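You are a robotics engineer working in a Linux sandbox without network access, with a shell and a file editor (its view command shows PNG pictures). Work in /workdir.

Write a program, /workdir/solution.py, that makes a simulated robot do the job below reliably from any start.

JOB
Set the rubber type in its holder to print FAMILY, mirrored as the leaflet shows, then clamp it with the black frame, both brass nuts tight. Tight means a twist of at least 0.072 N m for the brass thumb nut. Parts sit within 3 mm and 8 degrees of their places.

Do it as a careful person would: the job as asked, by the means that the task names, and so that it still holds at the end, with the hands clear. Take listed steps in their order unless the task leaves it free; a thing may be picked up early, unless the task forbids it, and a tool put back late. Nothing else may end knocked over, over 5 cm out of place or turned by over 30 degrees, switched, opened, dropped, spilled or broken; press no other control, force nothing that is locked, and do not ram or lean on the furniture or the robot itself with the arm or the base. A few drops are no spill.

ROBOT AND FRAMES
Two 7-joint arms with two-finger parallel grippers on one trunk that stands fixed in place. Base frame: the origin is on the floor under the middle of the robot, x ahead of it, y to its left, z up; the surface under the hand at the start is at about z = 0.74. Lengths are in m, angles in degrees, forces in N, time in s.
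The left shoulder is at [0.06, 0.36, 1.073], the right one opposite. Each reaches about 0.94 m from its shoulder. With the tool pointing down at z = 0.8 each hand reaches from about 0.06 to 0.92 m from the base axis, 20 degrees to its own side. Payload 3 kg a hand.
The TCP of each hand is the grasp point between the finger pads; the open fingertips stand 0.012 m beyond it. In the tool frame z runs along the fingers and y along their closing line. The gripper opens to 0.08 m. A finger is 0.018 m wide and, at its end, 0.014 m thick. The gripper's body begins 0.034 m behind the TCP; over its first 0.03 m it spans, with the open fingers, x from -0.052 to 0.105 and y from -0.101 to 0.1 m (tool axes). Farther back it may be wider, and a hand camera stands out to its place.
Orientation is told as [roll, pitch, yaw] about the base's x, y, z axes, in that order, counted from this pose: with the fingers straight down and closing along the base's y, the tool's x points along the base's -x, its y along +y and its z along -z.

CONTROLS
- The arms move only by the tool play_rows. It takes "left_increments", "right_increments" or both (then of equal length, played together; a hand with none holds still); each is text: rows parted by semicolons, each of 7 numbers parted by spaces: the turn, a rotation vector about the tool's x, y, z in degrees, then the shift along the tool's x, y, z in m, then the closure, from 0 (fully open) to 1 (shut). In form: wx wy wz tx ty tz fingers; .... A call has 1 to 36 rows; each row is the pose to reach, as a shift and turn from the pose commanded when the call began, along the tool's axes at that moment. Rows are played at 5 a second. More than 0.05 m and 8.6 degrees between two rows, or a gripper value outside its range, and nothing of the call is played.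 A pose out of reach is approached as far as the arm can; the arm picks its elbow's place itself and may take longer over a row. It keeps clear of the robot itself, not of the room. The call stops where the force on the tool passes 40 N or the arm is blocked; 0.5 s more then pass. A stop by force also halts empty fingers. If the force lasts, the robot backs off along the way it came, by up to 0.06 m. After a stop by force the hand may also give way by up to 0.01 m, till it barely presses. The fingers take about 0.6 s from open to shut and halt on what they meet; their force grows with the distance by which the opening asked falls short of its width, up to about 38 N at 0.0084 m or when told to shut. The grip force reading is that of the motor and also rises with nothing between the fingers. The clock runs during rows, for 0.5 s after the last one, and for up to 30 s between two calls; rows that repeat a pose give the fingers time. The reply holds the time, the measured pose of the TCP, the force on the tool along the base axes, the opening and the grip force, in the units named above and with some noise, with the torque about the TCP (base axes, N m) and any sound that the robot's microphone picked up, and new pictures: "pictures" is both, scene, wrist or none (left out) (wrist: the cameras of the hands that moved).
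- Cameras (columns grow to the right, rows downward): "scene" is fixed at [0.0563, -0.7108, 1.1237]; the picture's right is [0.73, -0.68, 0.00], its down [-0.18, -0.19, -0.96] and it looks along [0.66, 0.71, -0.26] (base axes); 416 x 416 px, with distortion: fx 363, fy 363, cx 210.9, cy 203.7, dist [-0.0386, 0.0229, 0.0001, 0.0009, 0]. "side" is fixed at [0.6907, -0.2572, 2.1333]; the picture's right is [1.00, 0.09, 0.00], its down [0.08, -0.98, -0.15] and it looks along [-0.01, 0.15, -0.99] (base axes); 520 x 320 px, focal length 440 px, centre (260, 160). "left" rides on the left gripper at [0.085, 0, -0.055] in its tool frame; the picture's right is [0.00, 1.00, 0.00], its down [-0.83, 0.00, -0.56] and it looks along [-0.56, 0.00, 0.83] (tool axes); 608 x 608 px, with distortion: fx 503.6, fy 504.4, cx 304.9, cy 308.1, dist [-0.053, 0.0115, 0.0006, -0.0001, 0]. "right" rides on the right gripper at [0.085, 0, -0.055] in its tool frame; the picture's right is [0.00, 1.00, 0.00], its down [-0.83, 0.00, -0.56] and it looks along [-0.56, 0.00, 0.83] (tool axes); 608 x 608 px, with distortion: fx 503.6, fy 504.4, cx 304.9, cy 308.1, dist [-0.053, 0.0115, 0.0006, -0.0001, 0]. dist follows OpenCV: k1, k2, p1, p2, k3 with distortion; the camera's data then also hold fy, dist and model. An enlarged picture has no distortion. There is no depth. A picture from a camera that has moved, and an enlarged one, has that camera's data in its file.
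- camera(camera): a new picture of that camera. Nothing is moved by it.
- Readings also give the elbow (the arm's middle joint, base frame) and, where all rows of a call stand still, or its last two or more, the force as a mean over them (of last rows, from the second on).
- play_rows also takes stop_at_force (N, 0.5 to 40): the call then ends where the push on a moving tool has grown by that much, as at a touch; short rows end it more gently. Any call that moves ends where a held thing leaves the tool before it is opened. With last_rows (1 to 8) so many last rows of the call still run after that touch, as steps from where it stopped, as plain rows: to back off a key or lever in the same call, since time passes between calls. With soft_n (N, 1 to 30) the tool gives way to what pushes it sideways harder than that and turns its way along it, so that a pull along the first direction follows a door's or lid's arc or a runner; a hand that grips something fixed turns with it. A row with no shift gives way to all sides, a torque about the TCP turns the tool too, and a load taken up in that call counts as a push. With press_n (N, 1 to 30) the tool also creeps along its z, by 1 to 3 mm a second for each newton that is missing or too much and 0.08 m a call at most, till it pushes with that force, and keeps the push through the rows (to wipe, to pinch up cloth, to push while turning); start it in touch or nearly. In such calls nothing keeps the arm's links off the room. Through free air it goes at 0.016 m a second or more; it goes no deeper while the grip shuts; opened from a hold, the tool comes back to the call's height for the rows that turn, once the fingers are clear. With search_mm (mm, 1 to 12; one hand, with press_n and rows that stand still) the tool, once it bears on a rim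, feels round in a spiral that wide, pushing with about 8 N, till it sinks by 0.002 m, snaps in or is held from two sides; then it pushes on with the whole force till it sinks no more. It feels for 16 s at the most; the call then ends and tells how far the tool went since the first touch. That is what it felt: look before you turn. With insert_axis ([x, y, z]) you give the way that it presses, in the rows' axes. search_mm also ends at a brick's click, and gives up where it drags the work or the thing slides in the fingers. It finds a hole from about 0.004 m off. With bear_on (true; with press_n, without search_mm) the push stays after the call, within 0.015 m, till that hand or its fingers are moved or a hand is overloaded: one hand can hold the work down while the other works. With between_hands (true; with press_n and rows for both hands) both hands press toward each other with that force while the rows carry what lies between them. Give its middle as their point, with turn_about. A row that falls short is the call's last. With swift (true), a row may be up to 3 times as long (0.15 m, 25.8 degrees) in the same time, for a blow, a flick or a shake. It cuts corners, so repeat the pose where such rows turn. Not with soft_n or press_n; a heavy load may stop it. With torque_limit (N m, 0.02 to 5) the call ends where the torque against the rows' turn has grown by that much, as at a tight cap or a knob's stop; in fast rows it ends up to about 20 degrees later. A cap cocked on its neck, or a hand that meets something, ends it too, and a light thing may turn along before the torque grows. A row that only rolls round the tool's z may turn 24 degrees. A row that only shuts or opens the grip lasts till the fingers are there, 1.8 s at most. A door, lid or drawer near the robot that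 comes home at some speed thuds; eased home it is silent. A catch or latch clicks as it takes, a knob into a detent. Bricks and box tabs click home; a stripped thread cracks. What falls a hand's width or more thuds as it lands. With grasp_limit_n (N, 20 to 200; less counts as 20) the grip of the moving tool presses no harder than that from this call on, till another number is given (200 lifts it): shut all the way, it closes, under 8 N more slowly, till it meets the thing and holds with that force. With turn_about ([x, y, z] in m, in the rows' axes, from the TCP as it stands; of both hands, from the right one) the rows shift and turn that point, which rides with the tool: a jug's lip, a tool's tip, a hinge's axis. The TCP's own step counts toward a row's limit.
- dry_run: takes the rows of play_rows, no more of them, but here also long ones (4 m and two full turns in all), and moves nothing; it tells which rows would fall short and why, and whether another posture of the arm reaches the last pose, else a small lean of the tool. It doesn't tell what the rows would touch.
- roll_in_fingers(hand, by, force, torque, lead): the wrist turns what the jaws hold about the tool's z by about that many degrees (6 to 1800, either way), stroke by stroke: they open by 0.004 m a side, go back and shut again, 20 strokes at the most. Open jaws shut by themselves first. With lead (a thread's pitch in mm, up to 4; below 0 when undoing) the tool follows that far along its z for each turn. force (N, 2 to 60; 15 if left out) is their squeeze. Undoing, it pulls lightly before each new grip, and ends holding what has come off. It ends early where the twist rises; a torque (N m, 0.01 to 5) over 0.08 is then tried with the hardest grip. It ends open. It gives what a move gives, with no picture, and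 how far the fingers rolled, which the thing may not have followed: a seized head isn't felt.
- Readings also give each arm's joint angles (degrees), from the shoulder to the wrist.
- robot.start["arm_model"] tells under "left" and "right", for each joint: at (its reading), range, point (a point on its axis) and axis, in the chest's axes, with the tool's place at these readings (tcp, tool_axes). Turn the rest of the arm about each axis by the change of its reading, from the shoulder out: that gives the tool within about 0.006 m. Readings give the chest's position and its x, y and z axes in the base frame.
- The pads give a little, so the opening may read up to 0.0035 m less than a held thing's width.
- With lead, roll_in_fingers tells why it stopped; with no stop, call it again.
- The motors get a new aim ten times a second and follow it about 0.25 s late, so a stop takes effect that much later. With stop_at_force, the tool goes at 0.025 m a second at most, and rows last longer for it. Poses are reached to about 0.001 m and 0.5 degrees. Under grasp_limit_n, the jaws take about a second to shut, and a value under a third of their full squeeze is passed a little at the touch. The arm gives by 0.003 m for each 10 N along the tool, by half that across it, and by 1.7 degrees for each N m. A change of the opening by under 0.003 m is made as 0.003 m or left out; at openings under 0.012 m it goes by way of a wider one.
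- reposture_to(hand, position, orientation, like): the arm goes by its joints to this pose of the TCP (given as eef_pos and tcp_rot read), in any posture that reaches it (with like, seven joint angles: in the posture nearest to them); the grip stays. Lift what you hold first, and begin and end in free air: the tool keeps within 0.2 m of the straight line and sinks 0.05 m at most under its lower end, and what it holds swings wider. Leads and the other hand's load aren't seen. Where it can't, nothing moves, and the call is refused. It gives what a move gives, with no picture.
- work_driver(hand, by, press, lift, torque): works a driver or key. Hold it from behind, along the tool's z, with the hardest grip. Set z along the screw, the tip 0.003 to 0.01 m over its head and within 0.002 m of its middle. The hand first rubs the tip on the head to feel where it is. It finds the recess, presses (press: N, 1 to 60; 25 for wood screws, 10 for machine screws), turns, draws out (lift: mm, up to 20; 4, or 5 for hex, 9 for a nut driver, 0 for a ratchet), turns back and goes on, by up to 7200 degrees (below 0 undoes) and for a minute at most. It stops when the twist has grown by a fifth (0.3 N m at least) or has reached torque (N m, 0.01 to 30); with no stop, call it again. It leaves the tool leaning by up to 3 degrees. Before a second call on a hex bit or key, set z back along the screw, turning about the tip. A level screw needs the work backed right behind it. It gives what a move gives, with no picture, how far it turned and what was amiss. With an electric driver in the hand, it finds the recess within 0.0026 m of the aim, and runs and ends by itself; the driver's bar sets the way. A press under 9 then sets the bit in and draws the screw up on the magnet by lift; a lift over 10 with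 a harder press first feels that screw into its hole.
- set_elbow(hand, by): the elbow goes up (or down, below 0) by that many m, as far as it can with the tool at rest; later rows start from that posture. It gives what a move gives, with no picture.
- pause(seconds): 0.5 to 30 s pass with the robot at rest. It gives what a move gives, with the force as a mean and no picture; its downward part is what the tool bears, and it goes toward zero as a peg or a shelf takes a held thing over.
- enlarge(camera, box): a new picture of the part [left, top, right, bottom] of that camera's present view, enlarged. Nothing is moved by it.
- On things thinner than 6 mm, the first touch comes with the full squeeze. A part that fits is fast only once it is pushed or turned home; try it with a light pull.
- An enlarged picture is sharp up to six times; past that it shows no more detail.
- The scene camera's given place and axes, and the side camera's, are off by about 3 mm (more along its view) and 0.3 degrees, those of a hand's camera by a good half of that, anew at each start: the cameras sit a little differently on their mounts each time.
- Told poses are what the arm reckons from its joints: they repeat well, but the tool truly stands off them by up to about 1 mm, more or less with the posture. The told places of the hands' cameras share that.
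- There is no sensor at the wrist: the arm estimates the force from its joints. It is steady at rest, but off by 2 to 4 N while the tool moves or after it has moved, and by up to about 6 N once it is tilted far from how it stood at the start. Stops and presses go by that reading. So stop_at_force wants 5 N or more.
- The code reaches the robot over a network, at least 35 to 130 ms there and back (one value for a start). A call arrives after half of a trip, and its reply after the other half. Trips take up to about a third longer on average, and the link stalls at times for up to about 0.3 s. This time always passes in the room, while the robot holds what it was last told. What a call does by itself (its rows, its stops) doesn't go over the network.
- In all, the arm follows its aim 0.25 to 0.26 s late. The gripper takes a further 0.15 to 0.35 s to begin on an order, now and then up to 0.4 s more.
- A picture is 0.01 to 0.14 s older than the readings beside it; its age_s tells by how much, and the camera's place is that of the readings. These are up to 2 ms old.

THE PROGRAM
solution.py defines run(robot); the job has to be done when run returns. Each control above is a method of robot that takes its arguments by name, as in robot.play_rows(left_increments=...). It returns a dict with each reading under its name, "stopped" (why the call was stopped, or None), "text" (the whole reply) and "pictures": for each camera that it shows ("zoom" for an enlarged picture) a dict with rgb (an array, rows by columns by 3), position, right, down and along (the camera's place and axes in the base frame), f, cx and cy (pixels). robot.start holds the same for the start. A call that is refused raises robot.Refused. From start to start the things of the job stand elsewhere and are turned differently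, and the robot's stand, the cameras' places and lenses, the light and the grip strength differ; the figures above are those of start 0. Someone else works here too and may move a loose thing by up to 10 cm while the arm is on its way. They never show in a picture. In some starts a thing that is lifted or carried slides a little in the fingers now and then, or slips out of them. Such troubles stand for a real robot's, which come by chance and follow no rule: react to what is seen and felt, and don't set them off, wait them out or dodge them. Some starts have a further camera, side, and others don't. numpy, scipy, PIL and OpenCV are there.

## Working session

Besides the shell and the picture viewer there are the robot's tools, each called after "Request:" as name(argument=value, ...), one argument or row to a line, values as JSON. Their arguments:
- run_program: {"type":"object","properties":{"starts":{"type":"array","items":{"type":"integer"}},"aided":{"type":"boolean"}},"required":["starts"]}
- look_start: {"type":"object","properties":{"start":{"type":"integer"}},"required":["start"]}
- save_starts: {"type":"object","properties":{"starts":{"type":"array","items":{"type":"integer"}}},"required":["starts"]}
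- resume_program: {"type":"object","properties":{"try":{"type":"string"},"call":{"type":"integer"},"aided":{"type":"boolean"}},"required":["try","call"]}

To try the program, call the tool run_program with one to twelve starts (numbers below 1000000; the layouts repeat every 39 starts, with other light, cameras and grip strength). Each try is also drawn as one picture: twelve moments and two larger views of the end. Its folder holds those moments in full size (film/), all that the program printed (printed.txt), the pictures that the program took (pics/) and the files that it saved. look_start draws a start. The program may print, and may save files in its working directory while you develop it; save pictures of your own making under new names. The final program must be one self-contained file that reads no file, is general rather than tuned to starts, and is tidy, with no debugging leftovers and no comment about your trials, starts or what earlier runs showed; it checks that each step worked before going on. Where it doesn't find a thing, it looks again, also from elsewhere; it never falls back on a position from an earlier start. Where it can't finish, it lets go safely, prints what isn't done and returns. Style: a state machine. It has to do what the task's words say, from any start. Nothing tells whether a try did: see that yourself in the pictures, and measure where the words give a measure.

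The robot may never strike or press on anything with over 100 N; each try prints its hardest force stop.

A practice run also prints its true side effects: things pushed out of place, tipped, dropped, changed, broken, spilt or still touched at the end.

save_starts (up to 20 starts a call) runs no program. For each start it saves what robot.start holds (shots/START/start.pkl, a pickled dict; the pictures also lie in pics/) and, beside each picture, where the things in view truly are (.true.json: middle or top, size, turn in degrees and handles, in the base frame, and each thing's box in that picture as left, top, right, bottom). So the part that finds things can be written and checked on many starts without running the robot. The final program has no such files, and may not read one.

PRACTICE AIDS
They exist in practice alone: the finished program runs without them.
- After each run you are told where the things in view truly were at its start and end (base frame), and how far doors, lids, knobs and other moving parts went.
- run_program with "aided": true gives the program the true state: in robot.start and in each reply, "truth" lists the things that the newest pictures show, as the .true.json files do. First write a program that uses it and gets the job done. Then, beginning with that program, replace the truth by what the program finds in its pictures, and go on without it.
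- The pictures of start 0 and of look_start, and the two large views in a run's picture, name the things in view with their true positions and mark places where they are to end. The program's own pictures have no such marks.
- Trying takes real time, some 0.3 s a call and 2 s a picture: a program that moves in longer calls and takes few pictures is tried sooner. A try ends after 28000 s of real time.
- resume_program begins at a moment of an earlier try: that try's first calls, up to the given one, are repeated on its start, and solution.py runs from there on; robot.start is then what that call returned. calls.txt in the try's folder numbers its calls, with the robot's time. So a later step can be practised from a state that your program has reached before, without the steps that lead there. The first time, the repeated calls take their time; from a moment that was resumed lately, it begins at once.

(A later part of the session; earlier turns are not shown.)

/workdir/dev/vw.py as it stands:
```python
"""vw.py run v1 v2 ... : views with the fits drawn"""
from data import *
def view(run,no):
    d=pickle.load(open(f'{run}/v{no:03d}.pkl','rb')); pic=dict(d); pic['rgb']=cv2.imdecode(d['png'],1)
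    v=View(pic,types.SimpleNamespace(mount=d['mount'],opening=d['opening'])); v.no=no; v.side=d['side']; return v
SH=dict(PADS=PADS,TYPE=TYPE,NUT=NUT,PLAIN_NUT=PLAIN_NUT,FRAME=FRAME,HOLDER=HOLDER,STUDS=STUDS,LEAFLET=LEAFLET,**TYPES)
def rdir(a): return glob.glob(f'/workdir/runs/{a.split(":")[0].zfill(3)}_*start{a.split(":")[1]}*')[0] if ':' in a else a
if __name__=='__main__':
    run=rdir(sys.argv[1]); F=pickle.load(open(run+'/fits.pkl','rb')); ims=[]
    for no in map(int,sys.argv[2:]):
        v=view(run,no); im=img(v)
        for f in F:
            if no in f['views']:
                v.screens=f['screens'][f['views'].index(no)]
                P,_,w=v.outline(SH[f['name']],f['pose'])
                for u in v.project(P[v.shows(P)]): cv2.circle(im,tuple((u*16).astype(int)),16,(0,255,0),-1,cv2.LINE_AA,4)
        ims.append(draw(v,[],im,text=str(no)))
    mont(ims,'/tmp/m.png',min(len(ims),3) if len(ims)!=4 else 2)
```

```bash
cd /workdir; cat src/c_shapes.py; cat dev/hooks.py; cat dev/vv.py dev/st.py
```

```text
# ---------------------------------------------------------------- shapes (in mm, the origin in the middle of the foot)

def edge(a, b, face1, face2, fillet=0.0, weight=1.0, crease=0.6, pitch=3.0):
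    """Points along the edge between two faces: place, direction, both normals, fillet and weights."""
    a, b, face1, face2 = np.array([a, b, face1, face2], float)
    length = np.linalg.norm(b - a)
    count = max(2, round(length / pitch))
    inset = min(1.2 / length, 0.25)
    places = a + np.linspace(inset, 1 - inset, count)[:, None] * (b - a) - fillet * (face1 + face2)
    rest = [*unit(b - a), *face1, *face2, fillet * MM, weight, crease]
    return np.c_[places * MM, np.tile(rest, (count, 1))]


def rim(corners, z, facing, **options):
    """The edges of a level polygon; its walls face to the right of the way round."""
    corners = [np.array([x, y, z], float) for x, y in corners]
    return [edge(a, b, facing * Z, np.cross(unit(b - a), Z), **options)
            for a, b in zip(corners, corners[1:] + corners[:1])]


def rectangle(x, y, middle=0.0):
    return [(middle - x, -y), (middle + x, -y), (middle + x, y), (middle - x, y)]


def posts(x, y, low, high, middle=0.0, **options):
    return [edge([middle + i * x, j * y, low], [middle + i * x, j * y, high], i * X, j * Y, **options)
            for i in (1, -1) for j in (1, -1)]


def circle(radius, z, facing, flush=False, weight=1.0, count=28):
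    """The rim of a cylinder, or a circle that lies flush in a face."""
    around = np.arange(count) * math.tau / count
    out = np.c_[np.cos(around), np.sin(around), 0 * around]
    face = np.tile(facing * Z, (count, 1))
    return [np.c_[(radius * out + z * Z) * MM, np.cross(Z, out), face, face if flush else out,
                  np.tile([0, weight, weight if flush else 0.6 * weight], (count, 1))]]


def box(x, y, z):
    return np.array([x, y, z], float).T * MM


def corners_of(solids):
    return np.array([corner for solid in solids for corner in itertools.product(*solid.T)])


def pierces(points, eye, solid):
    """Whether the line from each point to the eye passes through a box."""
    ray = eye - points
    ray = np.where(abs(ray) < 1e-9, 1e-9, ray)
    a, b = (solid[0] - points) / ray, (solid[1] - points) / ray
    enter, leave = np.minimum(a, b).max(-1), np.maximum(a, b).min(-1)
    return (leave > enter) & (leave > 0) & (enter < 1)


class Shape:
    """The edges that a thing shows and the boxes that it fills."""

    def __init__(self, edges, solids, cores=(), corners=None):
        self.edges, self.solids, self.cores = np.vstack(edges), np.array(solids), cores
        self.corners = corners_of(solids) if corners is None else corners
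        self.middle = (self.corners.min(0) + self.corners.max(0)) / 2
        self.radius = np.linalg.norm(self.corners - self.middle, axis=1).max()

    def outline(self, eye):
        """Place, direction and weight of the edge points that show from a point in the shape's own frame."""
        axis, along, face1, face2, (fillet, weight, crease) = (*np.split(self.edges[:, :12], 4, 1), self.edges[:, 12:].T)
        sight = unit(eye - axis)
        seen1, seen2 = (sight * face1).sum(1), (sight * face2).sum(1)
        both = (seen1 > 0) & (seen2 > 0)
        outward = unit(np.cross(along, sight))
        outward *= np.sign((outward * (face1 + face2)).sum(1))[:, None]
        outward[both] = unit(face1 + face2)[both]
        points = axis + fillet[:, None] * outward
        weight = np.where(both, crease * (np.minimum(seen1, seen2) > 0.08), weight)
        shows = (np.maximum(seen1, seen2) > 0.12) & (weight > 0)
        for core in self.cores:
            shows &= ~pierces(points, eye, core)
        return points[shows], along[shows], weight[shows]


WORD = 'FAMILY'
LETTERS = {
    'F': [(-7.1, 3.9), (0.8, 3.9), (0.8, 2.3), (-6, 2.3), (-6, -3.2), (0.8, -3.2), (0.8, -9.6), (7.1, -9.6),
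          (7.1, 9.6), (-7.1, 9.6)],
    'A': [(-8.8, -9.6), (-2.8, -9.6), (-2, -7.2), (2, -7.2), (2.8, -9.6), (8.8, -9.6), (3.1, 9.6), (-3.1, 9.6)],
    'M': [(-9.3, -9.6), (-3.7, -9.6), (-3.7, -2), (-2.3, -9.6), (2.3, -9.6), (3.7, -2), (3.7, -9.6), (9.3, -9.6),
          (9.3, 9.6), (1.85, 9.6), (0, 1.8), (-1.85, 9.6), (-9.3, 9.6)],
    'I': rectangle(3.15, 9.6),
    'L': [(0.8, -3.5), (-7.1, -3.5), (-7.1, -9.6), (7.1, -9.6), (7.1, 9.6), (0.8, 9.6)],
    'Y': [(-3, -2.2), (-3, -9.6), (3, -9.6), (3, -2.2), (9, 9.6), (2.3, 9.6), (0, 5), (-2.3, 9.6), (-9, 9.6)],
}
PITCH, POCKET_DEPTH, STUD_X, STUD_HEIGHT = 26 * MM, 6 * MM, 112 * MM, 15 * MM
HOLDER_HEIGHT, BOARD_HEIGHT, FLANGE_HEIGHT, FRAME_HEIGHT = 16 * MM, 9 * MM, 6.5 * MM, 7.5 * MM
SLOPE = pose(turn(X, 60), (0, 0, 5.7 * MM))


def type_shape(letter=None):
    """A piece of type: a flange, a body, a cream plate and, if it is known, the raised letter, its top toward y."""
    edges = rim(rectangle(10.2, 11.1), 28.9, 1, crease=1) + rim(rectangle(10.8, 12), 28.4, 1, fillet=0.7, crease=0)
    edges += posts(10.8, 12, 6.5, 28.4, fillet=0.7) + posts(10.9, 15.9, 0, 6.5, fillet=0.7)
    edges += rim(rectangle(10.9, 15.9), 0, -1, fillet=0.7) + rim(rectangle(10.9, 15.9), 6.5, 1, fillet=0.7)
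    if letter:
        edges += rim(LETTERS[letter], 31, 1, fillet=0.3, crease=0) + rim(LETTERS[letter], 29.2, -1)
    cores = [box((-10.1, 10.1), (-10.9, 10.9), (0.7, 28.7)), box((-10.2, 10.2), (-15.2, 15.2), (0.7, 5.8))]
    solids = [box((-10.8, 10.8), (-12, 12), (0, 31)), box((-10.9, 10.9), (-15.9, 15.9), (0, 6.5))]
    return Shape(edges, solids, cores)


def nut_shape(ring=True):
    """The thumb nut; only its top has a sunk ring."""
    edges = circle(10.75, 10.8, 1) + circle(10.6, 0, -1) + posts(10.95, 10.95, 0, 10.9, fillet=10.95, crease=0)
    edges += circle(2.9, 10, 1, flush=True, count=12) + circle(2.8, 0, -1, flush=True, count=12)
    if ring:
        edges += circle(6.8, 11, 1, flush=True, weight=0.4, count=20)
    rims = np.vstack(circle(10.9, 0, -1) + circle(10.9, 10.9, 1))[:, :3]
    return Shape(edges, [box((-10.9, 10.9), (-10.9, 10.9), (0, 10.9))], [box((-7.4, 7.4), (-7.4, 7.4), (0.3, 9.7))], rims)


def at_studs(edges):
    return [run + np.r_[x, np.zeros(14)] for run in edges for x in (STUD_X, -STUD_X)]


def frame_shape():
    edges = []
    for z, facing in ((7.5, 1), (0, -1)):
        for corners in (rectangle(126, 23), rectangle(77.2, 12.95)[::-1]):
            edges += rim(corners, z, facing, fillet=0.3, crease=0, pitch=5)
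    edges += at_studs(circle(3.05, 7.5, 1, flush=True, count=12))
    bars = [((-126, 126), (12.95, 23)), ((-126, 126), (-23, -12.95)), ((77.2, 126), (-23, 23)), ((-126, -77.2), (-23, 23))]
    solids = [box(x, y, (0, 7.5)) for x, y in bars]
    return Shape(edges, solids, [solid + np.array([[0.4], [-0.4]]) * MM for solid in solids])


def studs_shape():
    """What shows of the holder's studs over the frame: their sides and their chamfered tips."""
    edges = circle(1.5, 15, 1, flush=True, count=12) + posts(2.5, 2.5, 8.5, 14, fillet=2.5, crease=0, pitch=1)
    return Shape(at_studs(edges), [box((x - 2.5, x + 2.5), (-2.5, 2.5), (0, 15)) for x in (-112, 112)])


def holder_shape():
    """The holder in its cradle; the origin is in the middle of its top, and x runs along the word."""
    edges = rim(rectangle(128, 28), 0, 1, fillet=0.5, crease=0.5, pitch=6)
    edges.append(STUDS.edges)
    solids = [box((-134, 134), (-35, 35), (-16, -8)), box((-128, 128), (-28, 28), (-16, 0)), *STUDS.solids]
    for pocket in range(6):
        walls = rectangle(11.7, 16.7, (pocket - 2.5) * 26)[::-1]
        edges += rim(walls, 0, 1, fillet=0.2, weight=0.6, crease=1, pitch=6) + rim(walls, -6, 1, weight=0, crease=0.6, pitch=6)
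    return Shape(edges, solids)


def leaflet_shape():
    """The leaflet on its easel, with its lowest row of drawings; the origin is on the table under its front edge."""
    drawings = [[(58, 50), (192.4, 50), (192.4, 76), (58, 76)], [(-93, 62), (38, 47), (41, 74.5), (-91, 89.5)]]
    lines = [pair for corners in drawings for pair in zip(corners, corners[1:] + corners[:1])]
    lines += [((x, 6), (x, 110)) for x in (-210.5, -101, 50.4, 210.5)] + [((-210, -1.5), (210, -1.5))]
    facing = SLOPE[:3, 2]
    edges = [edge(*carry(SLOPE, np.c_[line, (0, 0)] * MM) / MM, facing, facing, crease=1, pitch=8) for line in lines]
    return Shape(edges, [box((-212, 212), (0, 60), (0, 100))])


def pads_shape():
    """The edges of both finger pads that the hand's camera sees, with the gripper open."""
    runs = [[(9.0, 49.15, -6.3), (8.72, 49.32, 9.77), (7.04, 39.38, 10.88), (3.56, 39.38, 11.21)],
            [(-1.35, 39.45, 11.48), (-5.69, 39.22, 10.0), (-8.03, 39.56, 4.84)],
            [(-7.39, 39.44, 0.04), (-7.58, 39.6, -5.73), (-8.51, 47.92, -5.46)]]
    edges = [edge(np.multiply(a, mirror), np.multiply(b, mirror), X - Z, Z - X, pitch=1)
             for run in runs for a, b in zip(run, run[1:]) for mirror in ((1, 1, 1), (1, -1, 1))]
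    return Shape(edges, [box((84, 86), (-1, 1), (-56, -54))])


PADS, STUDS = pads_shape(), studs_shape()
TYPE, NUT, PLAIN_NUT, FRAME = type_shape(), nut_shape(), nut_shape(False), frame_shape()
HOLDER, LEAFLET = holder_shape(), leaflet_shape()
TYPES = {letter: type_shape(letter) for letter in WORD}
GLYPHS = {letter: Shape(rim(LETTERS[letter], 31, 1, fillet=0.3, crease=1, pitch=1.2), TYPE.solids) for letter in WORD}
RING = Shape(circle(6.8, 10.9, 1, flush=True, count=40), NUT.solids)
GROUND = np.array([box((-2000, 2000), (-2000, 2000), (-125, -25)), box((-310, 310), (-100, 150), (-25, -16))])
HOLDER_CORE = np.array([box((-128, 128), (-28, 28), (-40, -4))])
EASEL = np.array([box((-215, 215), (-10, 305), (-150, 3))])


def hand_solids(opening):
    """The boxes that a hand fills, in its tool frame: the fingers with their way inward, then the rest with a margin."""
    half = opening / 2 / MM
    fingers = [box((-width, width), sorted((side * (half - 4), side * (half + thick))), z) for side in (1, -1)
               for width, thick, z in ((9, 14.5, (0, 12)), (9.5, 19, (-14, 0)), (11, 27, (-34, -14)))]
    rest = [box((-23, 23), (-103, 103), (-52, -32)), box((-34, 34), (-103, 103), (-107, -52)),
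            box((-54, -28), (-19, 19), (-80, -41)), box((72, 112), (-14, 14), (-84, -46)),
            box((30, 100), (-14, 14), (-104, -72)), box((-47, 47), (-47, 47), (-260, -105)),
            box((-35, 35), (0, 93), (-153, -105))]
    return np.array(fingers + rest)


def clearance(poses, solids, obstacles):
    """For each pose, at least how far the boxes that ride on it keep from (pose, boxes) obstacles; below 0 if not clear."""
    middle, half = solids.mean(-2), (solids[..., 1, :] - solids[..., 0, :]) / 2
    least = np.full(len(poses), 1.0)
    for frame, boxes in obstacles:
        local = inverse(frame) @ poses
        axes, size = local[:, :3, :3], (boxes[:, 1] - boxes[:, 0]) / 2
        line = (middle @ axes.transpose(0, 2, 1) + local[:, None, :3, 3])[:, :, None] - boxes.mean(1)
        theirs = abs(line) - size - (half @ abs(axes).transpose(0, 2, 1))[:, :, None]
        ours = abs(line @ axes[:, None]) - half[..., None, :] - (size @ abs(axes))[:, None]
        apart = [np.linalg.norm(gaps.clip(0), axis=-1) + gaps.max(-1).clip(None, 0) for gaps in (theirs, ours)]
        least = np.minimum(least, np.maximum(*apart).min((1, 2)))
    return least


# ======== practice hooks
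import pickle as _pk, time as _tm, sys as _sys, traceback as _tb
import builtins as _bi
def print(*a):
    with open('log.txt', 'a') as _o: _bi.print(*a, file=_o)
    if _sys._getframe(1).f_code.co_name in ('run', 'review', 'survey', 'find_holder', 'find_leaflet'): _bi.print(*a)
_G = dict(n=0, truth={}, job=None, fits=[])
def _f(a, k=1): return np.array2string(np.round(np.asarray(a, float), k) + 0.0, separator=',', max_line_width=200).replace(' ', '')
def _wrap(cls, name, after):
    old = getattr(cls, name)
    def new(self, *a, **k):
        r = old(self, *a, **k); after(self, r, *a, **k); return r
    setattr(cls, name, new)
_vi = View.__init__
def _view_init(self, picture, arm):
    _vi(self, picture, arm); _G['n'] += 1; self.no = _G['n']
    d = {k: v for k, v in picture.items() if k != 'rgb'}
    if gap(self.tool, arm.pose)[0] > 0.6 * MM: print('   DRIFT', _f(1000 * (self.tool - arm.pose)[:3, 3]))
    d.update(png=cv2.imencode('.png', picture['rgb'])[1], side=arm.side, opening=arm.opening, mount=arm.mount, t=arm.reply['t'])
    _pk.dump(d, open(f'v{self.no:03d}.pkl', 'wb'))
View.__init__ = _view_init
_fit = fit
def fit(shape, views, guess, *a, **k):
    r = _fit(shape, views, guess, *a, **k)
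    who = _sys._getframe(1).f_code.co_name
    name = [n for n, s in dict(PADS=PADS, TYPE=TYPE, NUT=NUT, PLAIN_NUT=PLAIN_NUT, FRAME=FRAME, HOLDER=HOLDER, STUDS=STUDS, LEAFLET=LEAFLET, **TYPES).items() if s is shape] + ['STAMP']; name = name[0]
    if who not in ('<genexpr>', 'best_fit', '<listcomp>', 'best', 'read_letter', 'ring_strength'):
        print(f'   fit {who} {name} v{[v.no for v in views]} q{r[1]:.2f} d{_f(1000 * (carry(r[0], shape.middle) - carry(guess, shape.middle)))} r{_f(turn_of(r[0][:3, :3] @ guess[:3, :3].T))}')
        _G['fits'].append(dict(who=who, name=name, views=[v.no for v in views], screens=[v.screens for v in views], guess=guess, pose=r[0], q=r[1], a=a, k=k))
    return r
_bf = best_fit
def best_fit(shape, views, guesses, **k):
    r = _bf(shape, views, guesses, **k)
    print(f'   best {_sys._getframe(1).f_code.co_name} v{[v.no for v in views]} q{r[1]:.2f} at {_f(carry(r[0], shape.middle), 4)}')
    return r
def _pp(p): return f'{p.name} {_f(p.centre, 4)} tilt{angle(p.pose[:3, 2], Z):.0f} yaw{math.degrees(math.atan2(p.pose[1, 0], p.pose[0, 0])):.0f}'
_wrap(Bench, 'add', lambda s, r, p: print('  add', _pp(p)))
def _tp(T):
    R = T[:3, :3]; y = R[:, 1]; yaw = math.degrees(math.atan2(-y[0], y[1])); roll = math.degrees(math.asin(y[2]))
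    M = (turn(Z, yaw) @ turn(X, roll)).T @ R @ DOWN
    return f'{_f(T[:3, 3], 4)} y{yaw:.0f} p{math.degrees(math.atan2(M[0, 2], M[0, 0])):.0f} r{roll:.0f}'
_wrap(Bench, 'best_grasp', lambda s, r, p, arms: _sys._getframe(2).f_code.co_name == 'reach' and print('  grasp', _pp(p), '->', r and f'{r.arm.side} c{r.cost:.1f} {_tp(r.pose)} w{r.opening * 1000:.0f}'))
_wrap(Bench, 'best_drag', lambda s, r, p, arms: print('  grasp drag', r and (r[0].side, _tp(r[1]), _f(r[2] * 1000))))
_wrap(Bench, 'best_set_down', lambda s, r, arm, p, hold: print('  setdown', _tp(r), 'tilt', round(angle((r @ hold)[:3, 2], Z))))
_wrap(Job, 'measure_hold', lambda s, r, v: print('  hold', r, s.part.name, _f(1000 * inverse(s.hold)[:3, 3]), 'up', _f(s.hold[:3, 2], 3), 'open', s.arm.opening))
def _felt(s, r, goal, *a):
    print(f'   feel {r} err{_f(1000 * (s.arm.pose - goal)[:3, 3])} rot{_f(turn_of(s.arm.pose[:3, :3] @ goal[:3, :3].T), 2)} F{s.arm.reply[s.arm.side + "_force"]}')
_wrap(Job, 'feel', _felt)
def _trav(s, r, goal):
    a = s.arm; j = np.array(a.reply[a.side + '_joint angles']); q = a.chain.solve([a.pose])[0][0]
    if abs(j - q).max() > 25 or abs(j[6]) > 140: print('   posture', a.side, _tp(a.pose), _f(j, 0), 'ik', _f(q, 0), 'elbow', a.reply[a.side + '_elbow'])
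_wrap(Job, 'travel', _trav)
def _called(s, r, control, **k):
    if control != 'play_rows' or 'search_mm' in k or (r and 'as was asked' not in r):
        print('   call', control, 'search' * ('search_mm' in k), '->', r, s.reply.get('fingers rolled', ''), _f(s.pose[:3, 3], 4), 'open', s.opening, 'F', s.reply[s.side + '_force'], 'T', s.reply[s.side + '_torque'])
_wrap(Arm, 'call', _called)
def _state(name):
    old = getattr(Job, name)
    def new(self):
        print(f'== {name} t{self.arm.reply["t"]:.0f} call{_G["robot"].n} cpu{_tm.process_time():.0f}')
        _pk.dump(dict(state=name, n=_G['n'], bench=self.bench.__dict__ | dict(parts=[(type(p).__name__, p.__dict__ | dict(home=[h is p.home for h in HOMES], stud=[h is p.stud for h in HOMES])) for p in self.bench.parts]),
                      part=self.bench.parts.index(self.part) if self.part in self.bench.parts else None, hold=self.hold,
                      place=self.place and ([h is self.place[0] for h in HOMES].index(True), self.place[1]), lost_at=self.lost_at,
                      flags=(self.reviewed, self.rechecked), arms=[(a.side, a.mount, a.offset, a.closure) for a in self.arms], start=_G['start']), open(f's{_G["robot"].n:03d}.pkl', 'wb'))
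        return old(self)
    setattr(Job, name, new)
for _s in State: _state(_s.name.lower())
class _Count:
    def __init__(s, robot): s.r, s.n, s.start, s.Refused = robot, 0, robot.start, robot.Refused
    def __getattr__(s, name):
        def call(**k):
            r = getattr(s.r, name)(**k); s.n += 1; return r
        return call
def run(robot):
    robot = _G['robot'] = _Count(robot)
    saved = _pk.load(open(RESUME, 'rb')) if RESUME else None
    now = robot.start
    if saved: robot.start = saved['start']; robot.n = int(RESUME[-7:-4]); _G['n'] = saved['n']
    _G['start'] = {k: v for k, v in robot.start.items() if k != 'pictures'} | dict(pictures={k: dict(v, rgb=np.zeros((608, 1, 1), np.uint8)) for k, v in robot.start['pictures'].items()})
    job = Job(robot)
    if saved:
        job.arms.sort(key=lambda a: a.side != saved['arms'][0][0])
        for a, (_, m, o, c) in zip(job.arms, saved['arms']): a.mount, a.closure = m, c
        rep = now if 'left_eef_pos' in now else robot.pause(seconds=0.5)
        for a in job.arms: a.reply = rep; a.aim = a.pose
        job.bench.__dict__.update(saved['bench']); parts = []
        for kind, d in saved['bench']['parts']:
            p = globals()[kind](*([None, None] if kind == 'Type' else [None])); p.__dict__.update(d); p.home = HOMES[d['home'].index(True)] if True in d['home'] else None; p.stud = HOMES[d['stud'].index(True)] if True in d.get('stud', []) else p.home if kind == 'Nut' else None; parts.append(p)
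        job.bench.parts = parts; job.part = None if saved['part'] is None else parts[saved['part']]
        job.reviewed, job.rechecked = saved.get('flags', (False, False))
        job.hold, job.lost_at = saved['hold'], saved['lost_at']; job.place = saved['place'] and (HOMES[saved['place'][0]], saved['place'][1])
        first = [getattr(job, saved['state'].replace('carry', 'bring'))]; fb = job.unwind
        job.bench.holder_in_sight = True
        exec(TWEAK)
        job.unwind = lambda: (first.pop() if first else fb)()
    try:
        job.run()
    except Exception:
        print(_tb.format_exc())
    finally:
        _pk.dump(_G['fits'], open('fits.pkl', 'wb'))
    print('end t', job.arm.reply['t'], 'views', _G['n'], 'troubles', job.troubles)
"""vv.py run:start:v ... raw views (with fits drawn if trailing +)"""
from vw import *
ims=[]
for a in sys.argv[1:]:
    r,s,no=a.rstrip('+').split(':'); run=rdir(r+':'+s); no=int(no); v=view(run,no); im=img(v)
    if a.endswith('+'):
        for f in pickle.load(open(run+'/fits.pkl','rb')):
            if no in f['views']:
                v.screens=f['screens'][f['views'].index(no)]
                P,_,w=v.outline(SH[f['name']],f['pose'])
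                for u in v.project(P[v.shows(P)]): cv2.circle(im,tuple((u*16).astype(int)),16,(0,255,0),-1,cv2.LINE_AA,4)
    ims.append(draw(v,[],im,text=a))
mont(ims,'/tmp/m.png',min(len(ims),3) if len(ims)!=4 else 2)
from vw import *
def state(a,n):
    S=pickle.load(open(f'{rdir(a)}/s{n:03d}.pkl','rb')); B=Bench(); B.__dict__.update(S['bench']); parts=[]
    for kind,d in S['bench']['parts']:
        p=getattr(core,kind)(*([None,None] if kind=='Type' else [None])); p.__dict__.update(d); p.home=HOMES[d['home'].index(True)] if True in d['home'] else None; p.stud = HOMES[d['stud'].index(True)] if True in d.get('stud', []) else p.home if kind == 'Nut' else None; parts.append(p)
    B.parts=parts; arms=[Arm(types.SimpleNamespace(start=S['start']),x[0]) for x in S['arms']]
    return S,B,arms
```

```bash
cd /workdir; L=runs/032_start95/log.txt; n=$(grep -n "call play_rows search -> None  \[0.6134" $L | cut -d: -f1); sed -n "$((n-25)),$((n+150))p" $L | cut -c1-190
```

```text
== set_down t451 call211 cpu112
  setdown [0.4444,-0.03,0.7778] y-90 p-5 r0 tilt 0
   fit measure_hold I v[67] q0.93 d[0.,0.,0.1] r[-0.3,0.,0.]
  hold True I [3.4,0.1,36.7] up [-0.074,-0.002,-0.997] open 0.023
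  setdown [0.4444,-0.0302,0.7777] y-90 p-4 r0 tilt 0
   feel False err[0.3,-0.2,0.5] rot[-0.24,-0.1,-0.09] F[0.4, -1.3, -1.0]
   feel False err[0.2,0.,-0.1] rot[-0.24,-0.1,-0.09] F[-0.3, -1.1, -0.8]
   posture left [0.4214,-0.018,0.8667] y-35 p0 r0 [75.,17.,-28.,133.,14.,33.,1.] ik [46.,15.,1.,133.,0.,32.,11.] elbow [0.1391, 0.2129, 1.3541]
   posture left [0.4222,-0.0496,0.8668] y35 p-0 r-0 [87.,23.,-38.,127.,24.,36.,68.] ik [48.,18.,1.,128.,0.,34.,84.] elbow [0.1203, 0.18, 1.3389]
   fit identify I v[68, 69] q0.94 d[0.,0.,0.] r[-0.2,0.1,0.1]
  add I [0.4451,-0.0325,0.7564] tilt0 yaw94
== choose t467 call221 cpu116
== reach t467 call221 cpu116
  grasp I [0.4451,-0.0325,0.7564] tilt0 yaw94 -> left c0.0 [0.4451,-0.0325,0.7616] y-86 p0 r0 w36
   fit reach I v[70] q0.93 d[0.4,1.5,-0.5] r[0.,0.,0.]
   feel False err[-0.3,-0.3,0.5] rot[0.11,0.14,0.02] F[0.1, -0.4, 1.0]
   feel False err[0.5,-0.1,-0.3] rot[0.11,0.14,0.12] F[-0.6, -1.3, -2.1]
== lift t480 call225 cpu117
== bring t483 call227 cpu117
   fit measure_hold I v[71] q0.87 d[0.1,-0.5,-0.7] r[-2.6,-0.2,-0.1]
  hold True I [0.1,0.1,21.2] up [0.047,-0.004,-0.999] open 0.0238
   best measure_holder v[71] q0.77 at [0.6155,-0.0695,0.7635]
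   fit measure_holder HOLDER v[71] q0.79 d[0.,0.,0.] r[0.,0.,0.]
== seat t485 call229 cpu118
   feel True err[0.6,-0.2,2.2] rot[0.08,-0.1,-0.1] F[-1.3, -0.8, 0.9]
   call play_rows search -> None  [0.6134,-0.0571,0.8048] open 0.0236 F [-2.6, 2.4, 9.7] T [-0.09, -0.08, -0.08]
   call play_rows search -> None  [0.6096,-0.0586,0.8053] open 0.0236 F [-0.5, 1.8, 8.7] T [0.01, -0.03, -0.06]
== bring t522 call233 cpu118
   fit measure_hold I v[72] q0.89 d[0.1,-0.4,-0.6] r[0.5,-0.1,0.3]
  hold True I [0.5,0.1,21.8] up [0.038,-0.005,-0.999] open 0.0236
   best measure_holder v[72] q0.82 at [0.6158,-0.0701,0.7633]
   fit measure_holder HOLDER v[72] q0.83 d[0.,0.1,0.1] r[0.,0.,0.]
== seat t524 call235 cpu118
   feel False err[0.3,0.2,0.3] rot[0.12,-0.19,0.34] F[0.6, -0.4, -0.3]
   feel True err[0.7,0.6,10.2] rot[0.02,-0.19,0.24] F[0.3, -0.3, 0.8]
   call play_rows search -> stopped in row 5 (left hand): it sank and bears again, or is held from two sides; the commanded pose is now the measured one  [0.6162,-0.0564,0.783] open 0.0236 F
   call play_rows search -> None  [0.6167,-0.0543,0.7802] open 0.0236 F [2.8, -3.1, 4.1] T [-0.09, -0.17, 0.09]
== confirm t551 call241 cpu118
   best measure_holder v[73] q0.60 at [0.6175,-0.0694,0.7634]
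   fit measure_holder HOLDER v[73] q0.84 d[0.1,0.1,0.2] r[0.,0.,0.]
   fit is_home I v[73] q0.85 d[-0.5,1.3,0.5] r[-1.,0.2,-0.1]
I is in its place.
== choose t551 call242 cpu119
== reach t551 call242 cpu119
  grasp L [0.76,0.2347,0.7606] tilt0 yaw-106 -> left c0.0 [0.76,0.2347,0.7658] y-106 p0 r0 w36
   fit reach L v[74] q0.84 d[0.4,-1.7,0.2] r[0.,0.1,0.1]
   feel False err[-0.2,0.2,-0.7] rot[-0.06,-0.03,0.07] F[0.5, -0.3, 0.0]
   feel False err[-0.3,0.1,-0.6] rot[-0.06,-0.03,0.07] F[-0.1, -1.0, -0.7]
== lift t559 call246 cpu120
   call play_rows  -> stopped in row 5 (left hand): the held thing left the tool; the commanded pose is now the measured one  [0.7601,0.2328,0.8103] open 0.0 F [-1.3, -1.1, -1.8] T [0.07, -0
LIFT: stopped in row 5 (left hand): the held thing left the tool; the commanded pose is now the measured one
== recover t562 call248 cpu120
== survey t565 call250 cpu120
   posture left [0.7307,0.2211,0.8692] y35 p0 r-0 [33.,40.,-25.,95.,22.,50.,34.] ik [12.,37.,0.,95.,0.,48.,46.] elbow [0.2979, 0.246, 1.2661]
   fit identify L v[77, 78] q0.92 d[0.1,0.,-0.1] r[0.,0.2,0.2]
  add L [0.7601,0.2342,0.7654] tilt0 yaw-107
== choose t578 call258 cpu126
== reach t578 call258 cpu126
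  grasp L [0.7601,0.2342,0.7654] tilt0 yaw-107 -> left c0.0 [0.7601,0.2342,0.7706] y-107 p0 r0 w36
   DRIFT [0.1,0.3,-0.6]
   fit reach L v[79] q0.83 d[1.,1.9,-0.6] r[-0.2,0.1,1.]
   feel False err[0.2,0.4,0.6] rot[0.29,-0.09,0.04] F[-0.1, -0.2, -1.0]
   feel False err[0.2,-0.1,0.] rot[0.29,-0.09,0.04] F[-0.4, 0.4, 0.2]
== lift t590 call262 cpu127
== bring t593 call264 cpu127
   fit measure_hold L v[80] q0.91 d[0.1,-0.7,-1.] r[-2.3,0.,0.2]
  hold True L [-0.9,-0.1,21.7] up [0.04,0.,-0.999] open 0.0236
   best measure_holder v[80] q0.79 at [0.6173,-0.0688,0.7637]
   fit measure_holder HOLDER v[80] q0.86 d[0.,0.,0.] r[0.,0.,0.]
== seat t595 call266 cpu127
   feel False err[0.7,0.2,0.2] rot[-0.22,-0.12,-0.02] F[-0.5, 0.1, -1.3]
   feel False err[0.7,0.2,0.] rot[-0.22,-0.12,-0.02] F[-0.5, -0.7, -0.1]
   feel False err[0.3,0.5,-0.3] rot[-0.22,-0.12,-0.02] F[0.5, -0.3, -0.1]
   feel False err[0.,0.2,2.] rot[-0.32,-0.12,-0.02] F[-0.2, 0.3, 3.2]
== confirm t605 call272 cpu127
   DRIFT [0.3,0.5,0.1]
   best measure_holder v[81] q0.60 at [0.6172,-0.0689,0.7632]
   fit measure_holder HOLDER v[81] q0.86 d[-0.1,0.,0.3] r[0.,0.,0.]
   fit is_home L v[81] q0.92 d[0.5,0.7,0.4] r[-1.1,-0.1,-0.3]
L is in its place.
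== choose t605 call273 cpu128
== reach t605 call273 cpu128
  grasp Y [0.6885,-0.2335,0.7654] tilt0 yaw81 -> right c0.4 [0.6885,-0.2335,0.7722] y-99 p12 r0 w36
   call reposture_to  -> None  [0.5811,0.6401,0.9292] open 0.0346 F [-1.0, -0.8, -1.4] T [0.04, -0.12, 0.05]
   DRIFT [0.1,-0.5,0.4]
   fit reach Y v[82] q0.95 d[0.1,-0.6,0.] r[0.1,-0.1,-0.4]
   feel False err[1.1,-0.3,0.4] rot[0.,-0.17,-0.23] F[-1.9, -0.3, 2.6]
   feel False err[0.6,-0.3,0.5] rot[-0.1,-0.16,-0.23] F[-1.5, 0.5, 1.9]
== lift t620 call279 cpu129
== bring t623 call281 cpu129
   posture right [0.6145,-0.0037,0.8282] y90 p12 r-0 [11.,45.,28.,94.,-35.,57.,-34.] ik [34.,40.,0.,95.,-13.,52.,-46.] elbow [0.3209, -0.2682, 1.2458]
   fit measure_hold Y v[83] q0.84 d[0.,-0.9,0.1] r[-1.5,0.1,0.2]
  hold True Y [-1.,0.,22.6] up [0.182,-0.001,-0.983] open 0.024
   best measure_holder v[83] q0.57 at [0.6152,-0.0669,0.7656]
   fit measure_holder HOLDER v[83] q0.84 d[0.,-0.6,0.] r[0.,0.,0.1]
== seat t631 call283 cpu129
   feel False err[1.1,0.5,0.] rot[-0.13,-0.29,-0.13] F[-2.7, -1.3, 1.9]
   feel False err[0.5,0.,-0.3] rot[-0.13,-0.29,-0.13] F[-1.9, -0.3, 1.2]
   feel False err[0.4,0.4,0.] rot[-0.13,-0.29,-0.13] F[-1.7, 0.2, 2.0]
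   feel True err[0.9,-0.1,6.1] rot[-0.13,-0.29,-0.13] F[-2.1, 0.8, 1.7]
   call play_rows search -> stopped in row 5 (right hand): it sank and bears again, or is held from two sides; the commanded pose is now the measured one  [0.6137,-0.0044,0.7826] open 0.024 
== confirm t647 call290 cpu130
   DRIFT [0.,-0.4,0.6]
   best measure_holder v[84] q0.61 at [0.6146,-0.0691,0.7657]
   fit measure_holder HOLDER v[84] q0.91 d[0.1,0.,0.1] r[0.,0.,0.]
   fit is_home Y v[84] q0.87 d[-0.5,-0.2,-0.8] r[-0.1,0.1,-0.1]
Y is in its place.
== choose t647 call291 cpu130
== review t647 call291 cpu130
   best measure_holder v[85, 86] q0.56 at [0.6143,-0.0691,0.7658]
   fit measure_holder HOLDER v[85, 86] q0.73 d[0.2,0.5,0.1] r[0.,0.,0.]
   fit is_home M v[85, 86] q0.39 d[-0.7,1.3,0.] r[-1.6,0.5,-0.7]
   best measure_holder v[87, 88] q0.53 at [0.614,-0.0683,0.7655]
   fit measure_holder HOLDER v[87, 88] q0.75 d[0.1,0.1,0.] r[0.,0.,0.]
   fit is_home M v[87, 88] q0.41 d[0.2,1.1,0.1] r[0.4,-2.5,2.3]
   fit is_home Y v[85, 86] q0.73 d[-0.1,-0.4,0.] r[0.,0.1,1.]
   fit is_home A v[85, 86] q0.78 d[-0.2,-0.9,0.] r[-1.3,0.5,-0.6]
   fit is_home F v[85, 86] q0.70 d[0.4,-0.4,0.] r[-0.7,-0.2,0.1]
   fit is_home I v[85, 86] q0.67 d[-0.3,0.8,0.1] r[0.2,0.7,1.]
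   fit is_home L v[85, 86] q0.75 d[0.8,0.2,0.1] r[0.1,-0.4,0.2]
M is no longer in its place.
== survey t659 call299 cpu132
   DRIFT [-0.1,-0.4,0.5]
   DRIFT [0.,-0.4,0.5]
   fit identify TYPE v[91, 92] q0.90 d[0.,0.,0.1] r[-0.2,0.,0.]
  add None [0.6154,-0.082,0.7771] tilt90 yaw-11
== choose t670 call307 cpu138
== reach t670 call307 cpu138
  grasp None [0.6154,-0.082,0.7771] tilt90 yaw-11 -> None
== drag t670 call307 cpu138
  grasp drag ('right', '[0.6194,-0.0815,0.803] y-90 p35 r0', '[-70.,0.,0.]')
   posture right [0.6195,-0.0816,0.848] y-90 p35 r-0 [-4.,33.,28.,116.,41.,28.,72.] ik [21.,30.,1.,115.,59.,38.,62.] elbow [0.295, -0.3391, 1.2981]
   feel False err[-0.5,0.5,-0.2] rot[-0.1,0.16,0.11] F[-1.6, -0.1, 1.4]
   feel True err[0.1,0.1,5.4] rot[-0.1,0.16,0.11] F[-1.9, 0.0, 1.7]
== survey t705 call316 cpu155
   posture right [0.537,-0.0983,0.8973] y35 p-0 r-0 [-1.,16.,29.,128.,-13.,38.,2.] ik [28.,14.,0.,129.,0.,37.,-6.] elbow [0.2179, -0.3221, 1.3561]
   fit identify TYPE v[97, 98] q0.68 d[0.1,0.1,-0.2] r[-0.9,0.,-0.7]
  add None [0.5828,-0.0735,0.7975] tilt48 yaw-102
== choose t726 call324 cpu167
== reach t726 call324 cpu167
  grasp None [0.5828,-0.0735,0.7975] tilt48 yaw-102 -> right c5.2 [0.5776,-0.0706,0.8028] y-12 p-0 r-18 w31
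   fit reach TYPE v[99] q0.72 d[0.1,1.9,0.] r[0.,0.,0.1]
   feel False err[0.1,0.1,0.4] rot[0.19,0.07,-0.18] F[-0.7, 0.7, 2.6]
   feel False err[-0.2,0.6,0.] rot[0.19,0.07,-0.18] F[-0.9, 0.4, 1.5]
== lift t743 call328 cpu167
== survey t746 call330 cpu167
   fit identify TYPE v[102, 103] q0.90 d[0.1,0.,-0.1] r[-0.1,-0.1,-0.1]
  add None [0.6001,-0.0806,0.7839] tilt95 yaw175
== choose t757 call338 cpu179
== reach t757 call338 cpu179
  grasp None [0.6001,-0.0806,0.7839] tilt95 yaw175 -> right c29.2 [0.6001,-0.0775,0.7836] y80 p0 r0 w47
   posture right [0.6001,-0.0772,0.8288] y80 p-0 r-0 [0.,35.,28.,113.,-25.,38.,-36.] ik [27.,31.,0.,114.,0.,35.,-52.] elbow [0.2999, -0.3209, 1.2909]
   fit reach TYPE v[104] q0.90 d[0.2,-0.8,-0.1] r[0.,-0.1,0.1]
   feel False err[0.2,0.1,-0.2] rot[0.34,0.05,-0.3] F[-1.7, 1.1, 0.8]
   feel False err[0.2,0.4,0.4] rot[0.34,0.05,-0.3] F[-1.6, -0.6, 1.5]
== lift t775 call342 cpu179
== bring t779 call344 cpu179
== set_down t779 call344 cpu179
  setdown [0.4454,-0.0305,0.7559] y75 p2 r0 tilt 101
   posture right [0.445,-0.0298,0.8004] y75 p1 r-0 [10.,26.,28.,133.,-29.,27.,-14.] ik [40.,23.,1.,134.,-2.,24.,-32.] elbow [0.257, -0.2881, 1.3229]
   fit measure_hold TYPE v[105] q0.25 d[0.7,-1.8,0.] r[0.2,0.1,-0.1]
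   best measure_hold v[105] q0.62 at [0.442,-0.0343,0.7952]
  hold True None [2.1,0.1,22.6] up [-0.611,-0.486,-0.625] open 0.0305
  setdown [0.4392,-0.0285,0.7596] y150 p46 r0 tilt 90
   feel False err[0.3,0.3,0.1] rot[0.29,-0.05,-0.11] F[-1.2, 0.2, 3.3]
   feel True err[0.6,-0.3,0.4] rot[0.29,-0.05,-0.21] F[-2.8, -0.6, 2.8]
   posture right [0.4227,-0.05,0.8697] y35 p-0 r0 [10.,10.,29.,142.,-10.,29.,12.] ik [40.,9.,1.,142.,0.,29.,6.] elbow [0.1779, -0.298, 1.3709]
   fit identify TYPE v[106, 107] q0.96 d[0.1,0.,-0.1] r[-0.1,-0.1,-0.1]
  add None [0.4308,-0.0287,0.7564] tilt180 yaw-134
== choose t803 call355 cpu187
== reach t803 call355 cpu187
  grasp None [0.4308,-0.0287,0.7564] tilt180 yaw-134 -> right c17.2 [0.4308,-0.0287,0.7542] y-134 p0 r0 w36
   posture right [0.4307,-0.0286,0.7995] y-134 p0 r0 [-16.,38.,52.,133.,-56.,36.,-146.] ik [41.,22.,1.,137.,-1.,21.,-183.] elbow [0.302, -0.36, 1.2919]
   fit reach TYPE v[108] q0.98 d[0.,-0.3,-0.1] r[0.1,-0.1,-0.1]
   feel False err[-0.2,0.2,-0.1] rot[-0.16,-0.12,0.08] F[-1.5, 0.2, 1.1]
   feel False err[-0.2,0.1,0.2] rot[-0.16,-0.12,0.08] F[-1.7, 1.2, 1.4]
```

```bash
cd /workdir/dev; python3 vv.py 32:95:71 32:95:72 32:95:73 32:95:81 32:95:85 32:95:87; grep -n "M is in its place" -B22 ../runs/032_start95/log.txt | cut -c1-170
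```

```text
85-   DRIFT [0.1,-0.2,0.6]
86-   fit reach M v[34] q0.88 d[0.1,0.,0.] r[0.,-0.2,-0.4]
87-   feel False err[0.4,-0.1,0.4] rot[-0.23,0.04,-0.06] F[-2.6, 1.5, 1.3]
88-   feel False err[0.3,-0.7,0.5] rot[-0.23,0.04,-0.06] F[-2.3, 1.1, 1.0]
89-== lift t206 call93 cpu57
90-== bring t210 call95 cpu57
91-   posture right [0.6131,-0.0816,0.8262] y90 p-0 r0 [-2.,37.,29.,110.,-27.,39.,-46.] ik [26.,32.,0.,112.,0.,36.,-63.] elbow [0.3081, -0.327, 1.2831]
92-   DRIFT [0.,-0.5,0.3]
93-   fit measure_hold M v[35] q0.81 d[0.1,-0.1,-0.4] r[0.3,0.,0.]
94-  hold True M [-0.9,-0.1,21.6] up [0.002,0.001,-1.] open 0.024
95-   best measure_holder v[35] q0.76 at [0.6135,-0.0689,0.7653]
96-   fit measure_holder HOLDER v[35] q0.87 d[0.1,0.2,0.2] r[0.,0.,0.1]
97-== seat t215 call97 cpu57
98-   feel False err[-0.5,0.2,-0.7] rot[-0.07,0.18,-0.04] F[-1.4, 0.1, 1.4]
99-   feel False err[0.,0.2,0.] rot[-0.07,0.18,-0.04] F[-1.6, -1.0, 0.6]
100-   feel False err[0.1,-0.1,0.] rot[-0.07,0.18,-0.04] F[-3.0, -0.9, -0.1]
101-   feel False err[0.7,0.1,1.] rot[-0.07,0.08,-0.04] F[-2.2, -0.1, 2.3]
102-== confirm t224 call103 cpu57
103-   DRIFT [0.3,-0.4,0.4]
104-   best measure_holder v[36] q0.73 at [0.6138,-0.0689,0.7654]
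105-   fit measure_holder HOLDER v[36] q0.84 d[0.,0.1,0.2] r[0.,0.,0.1]
106-   fit is_home M v[36] q0.82 d[0.5,0.5,-0.1] r[0.2,0.1,0.1]
107:M is in its place.
```

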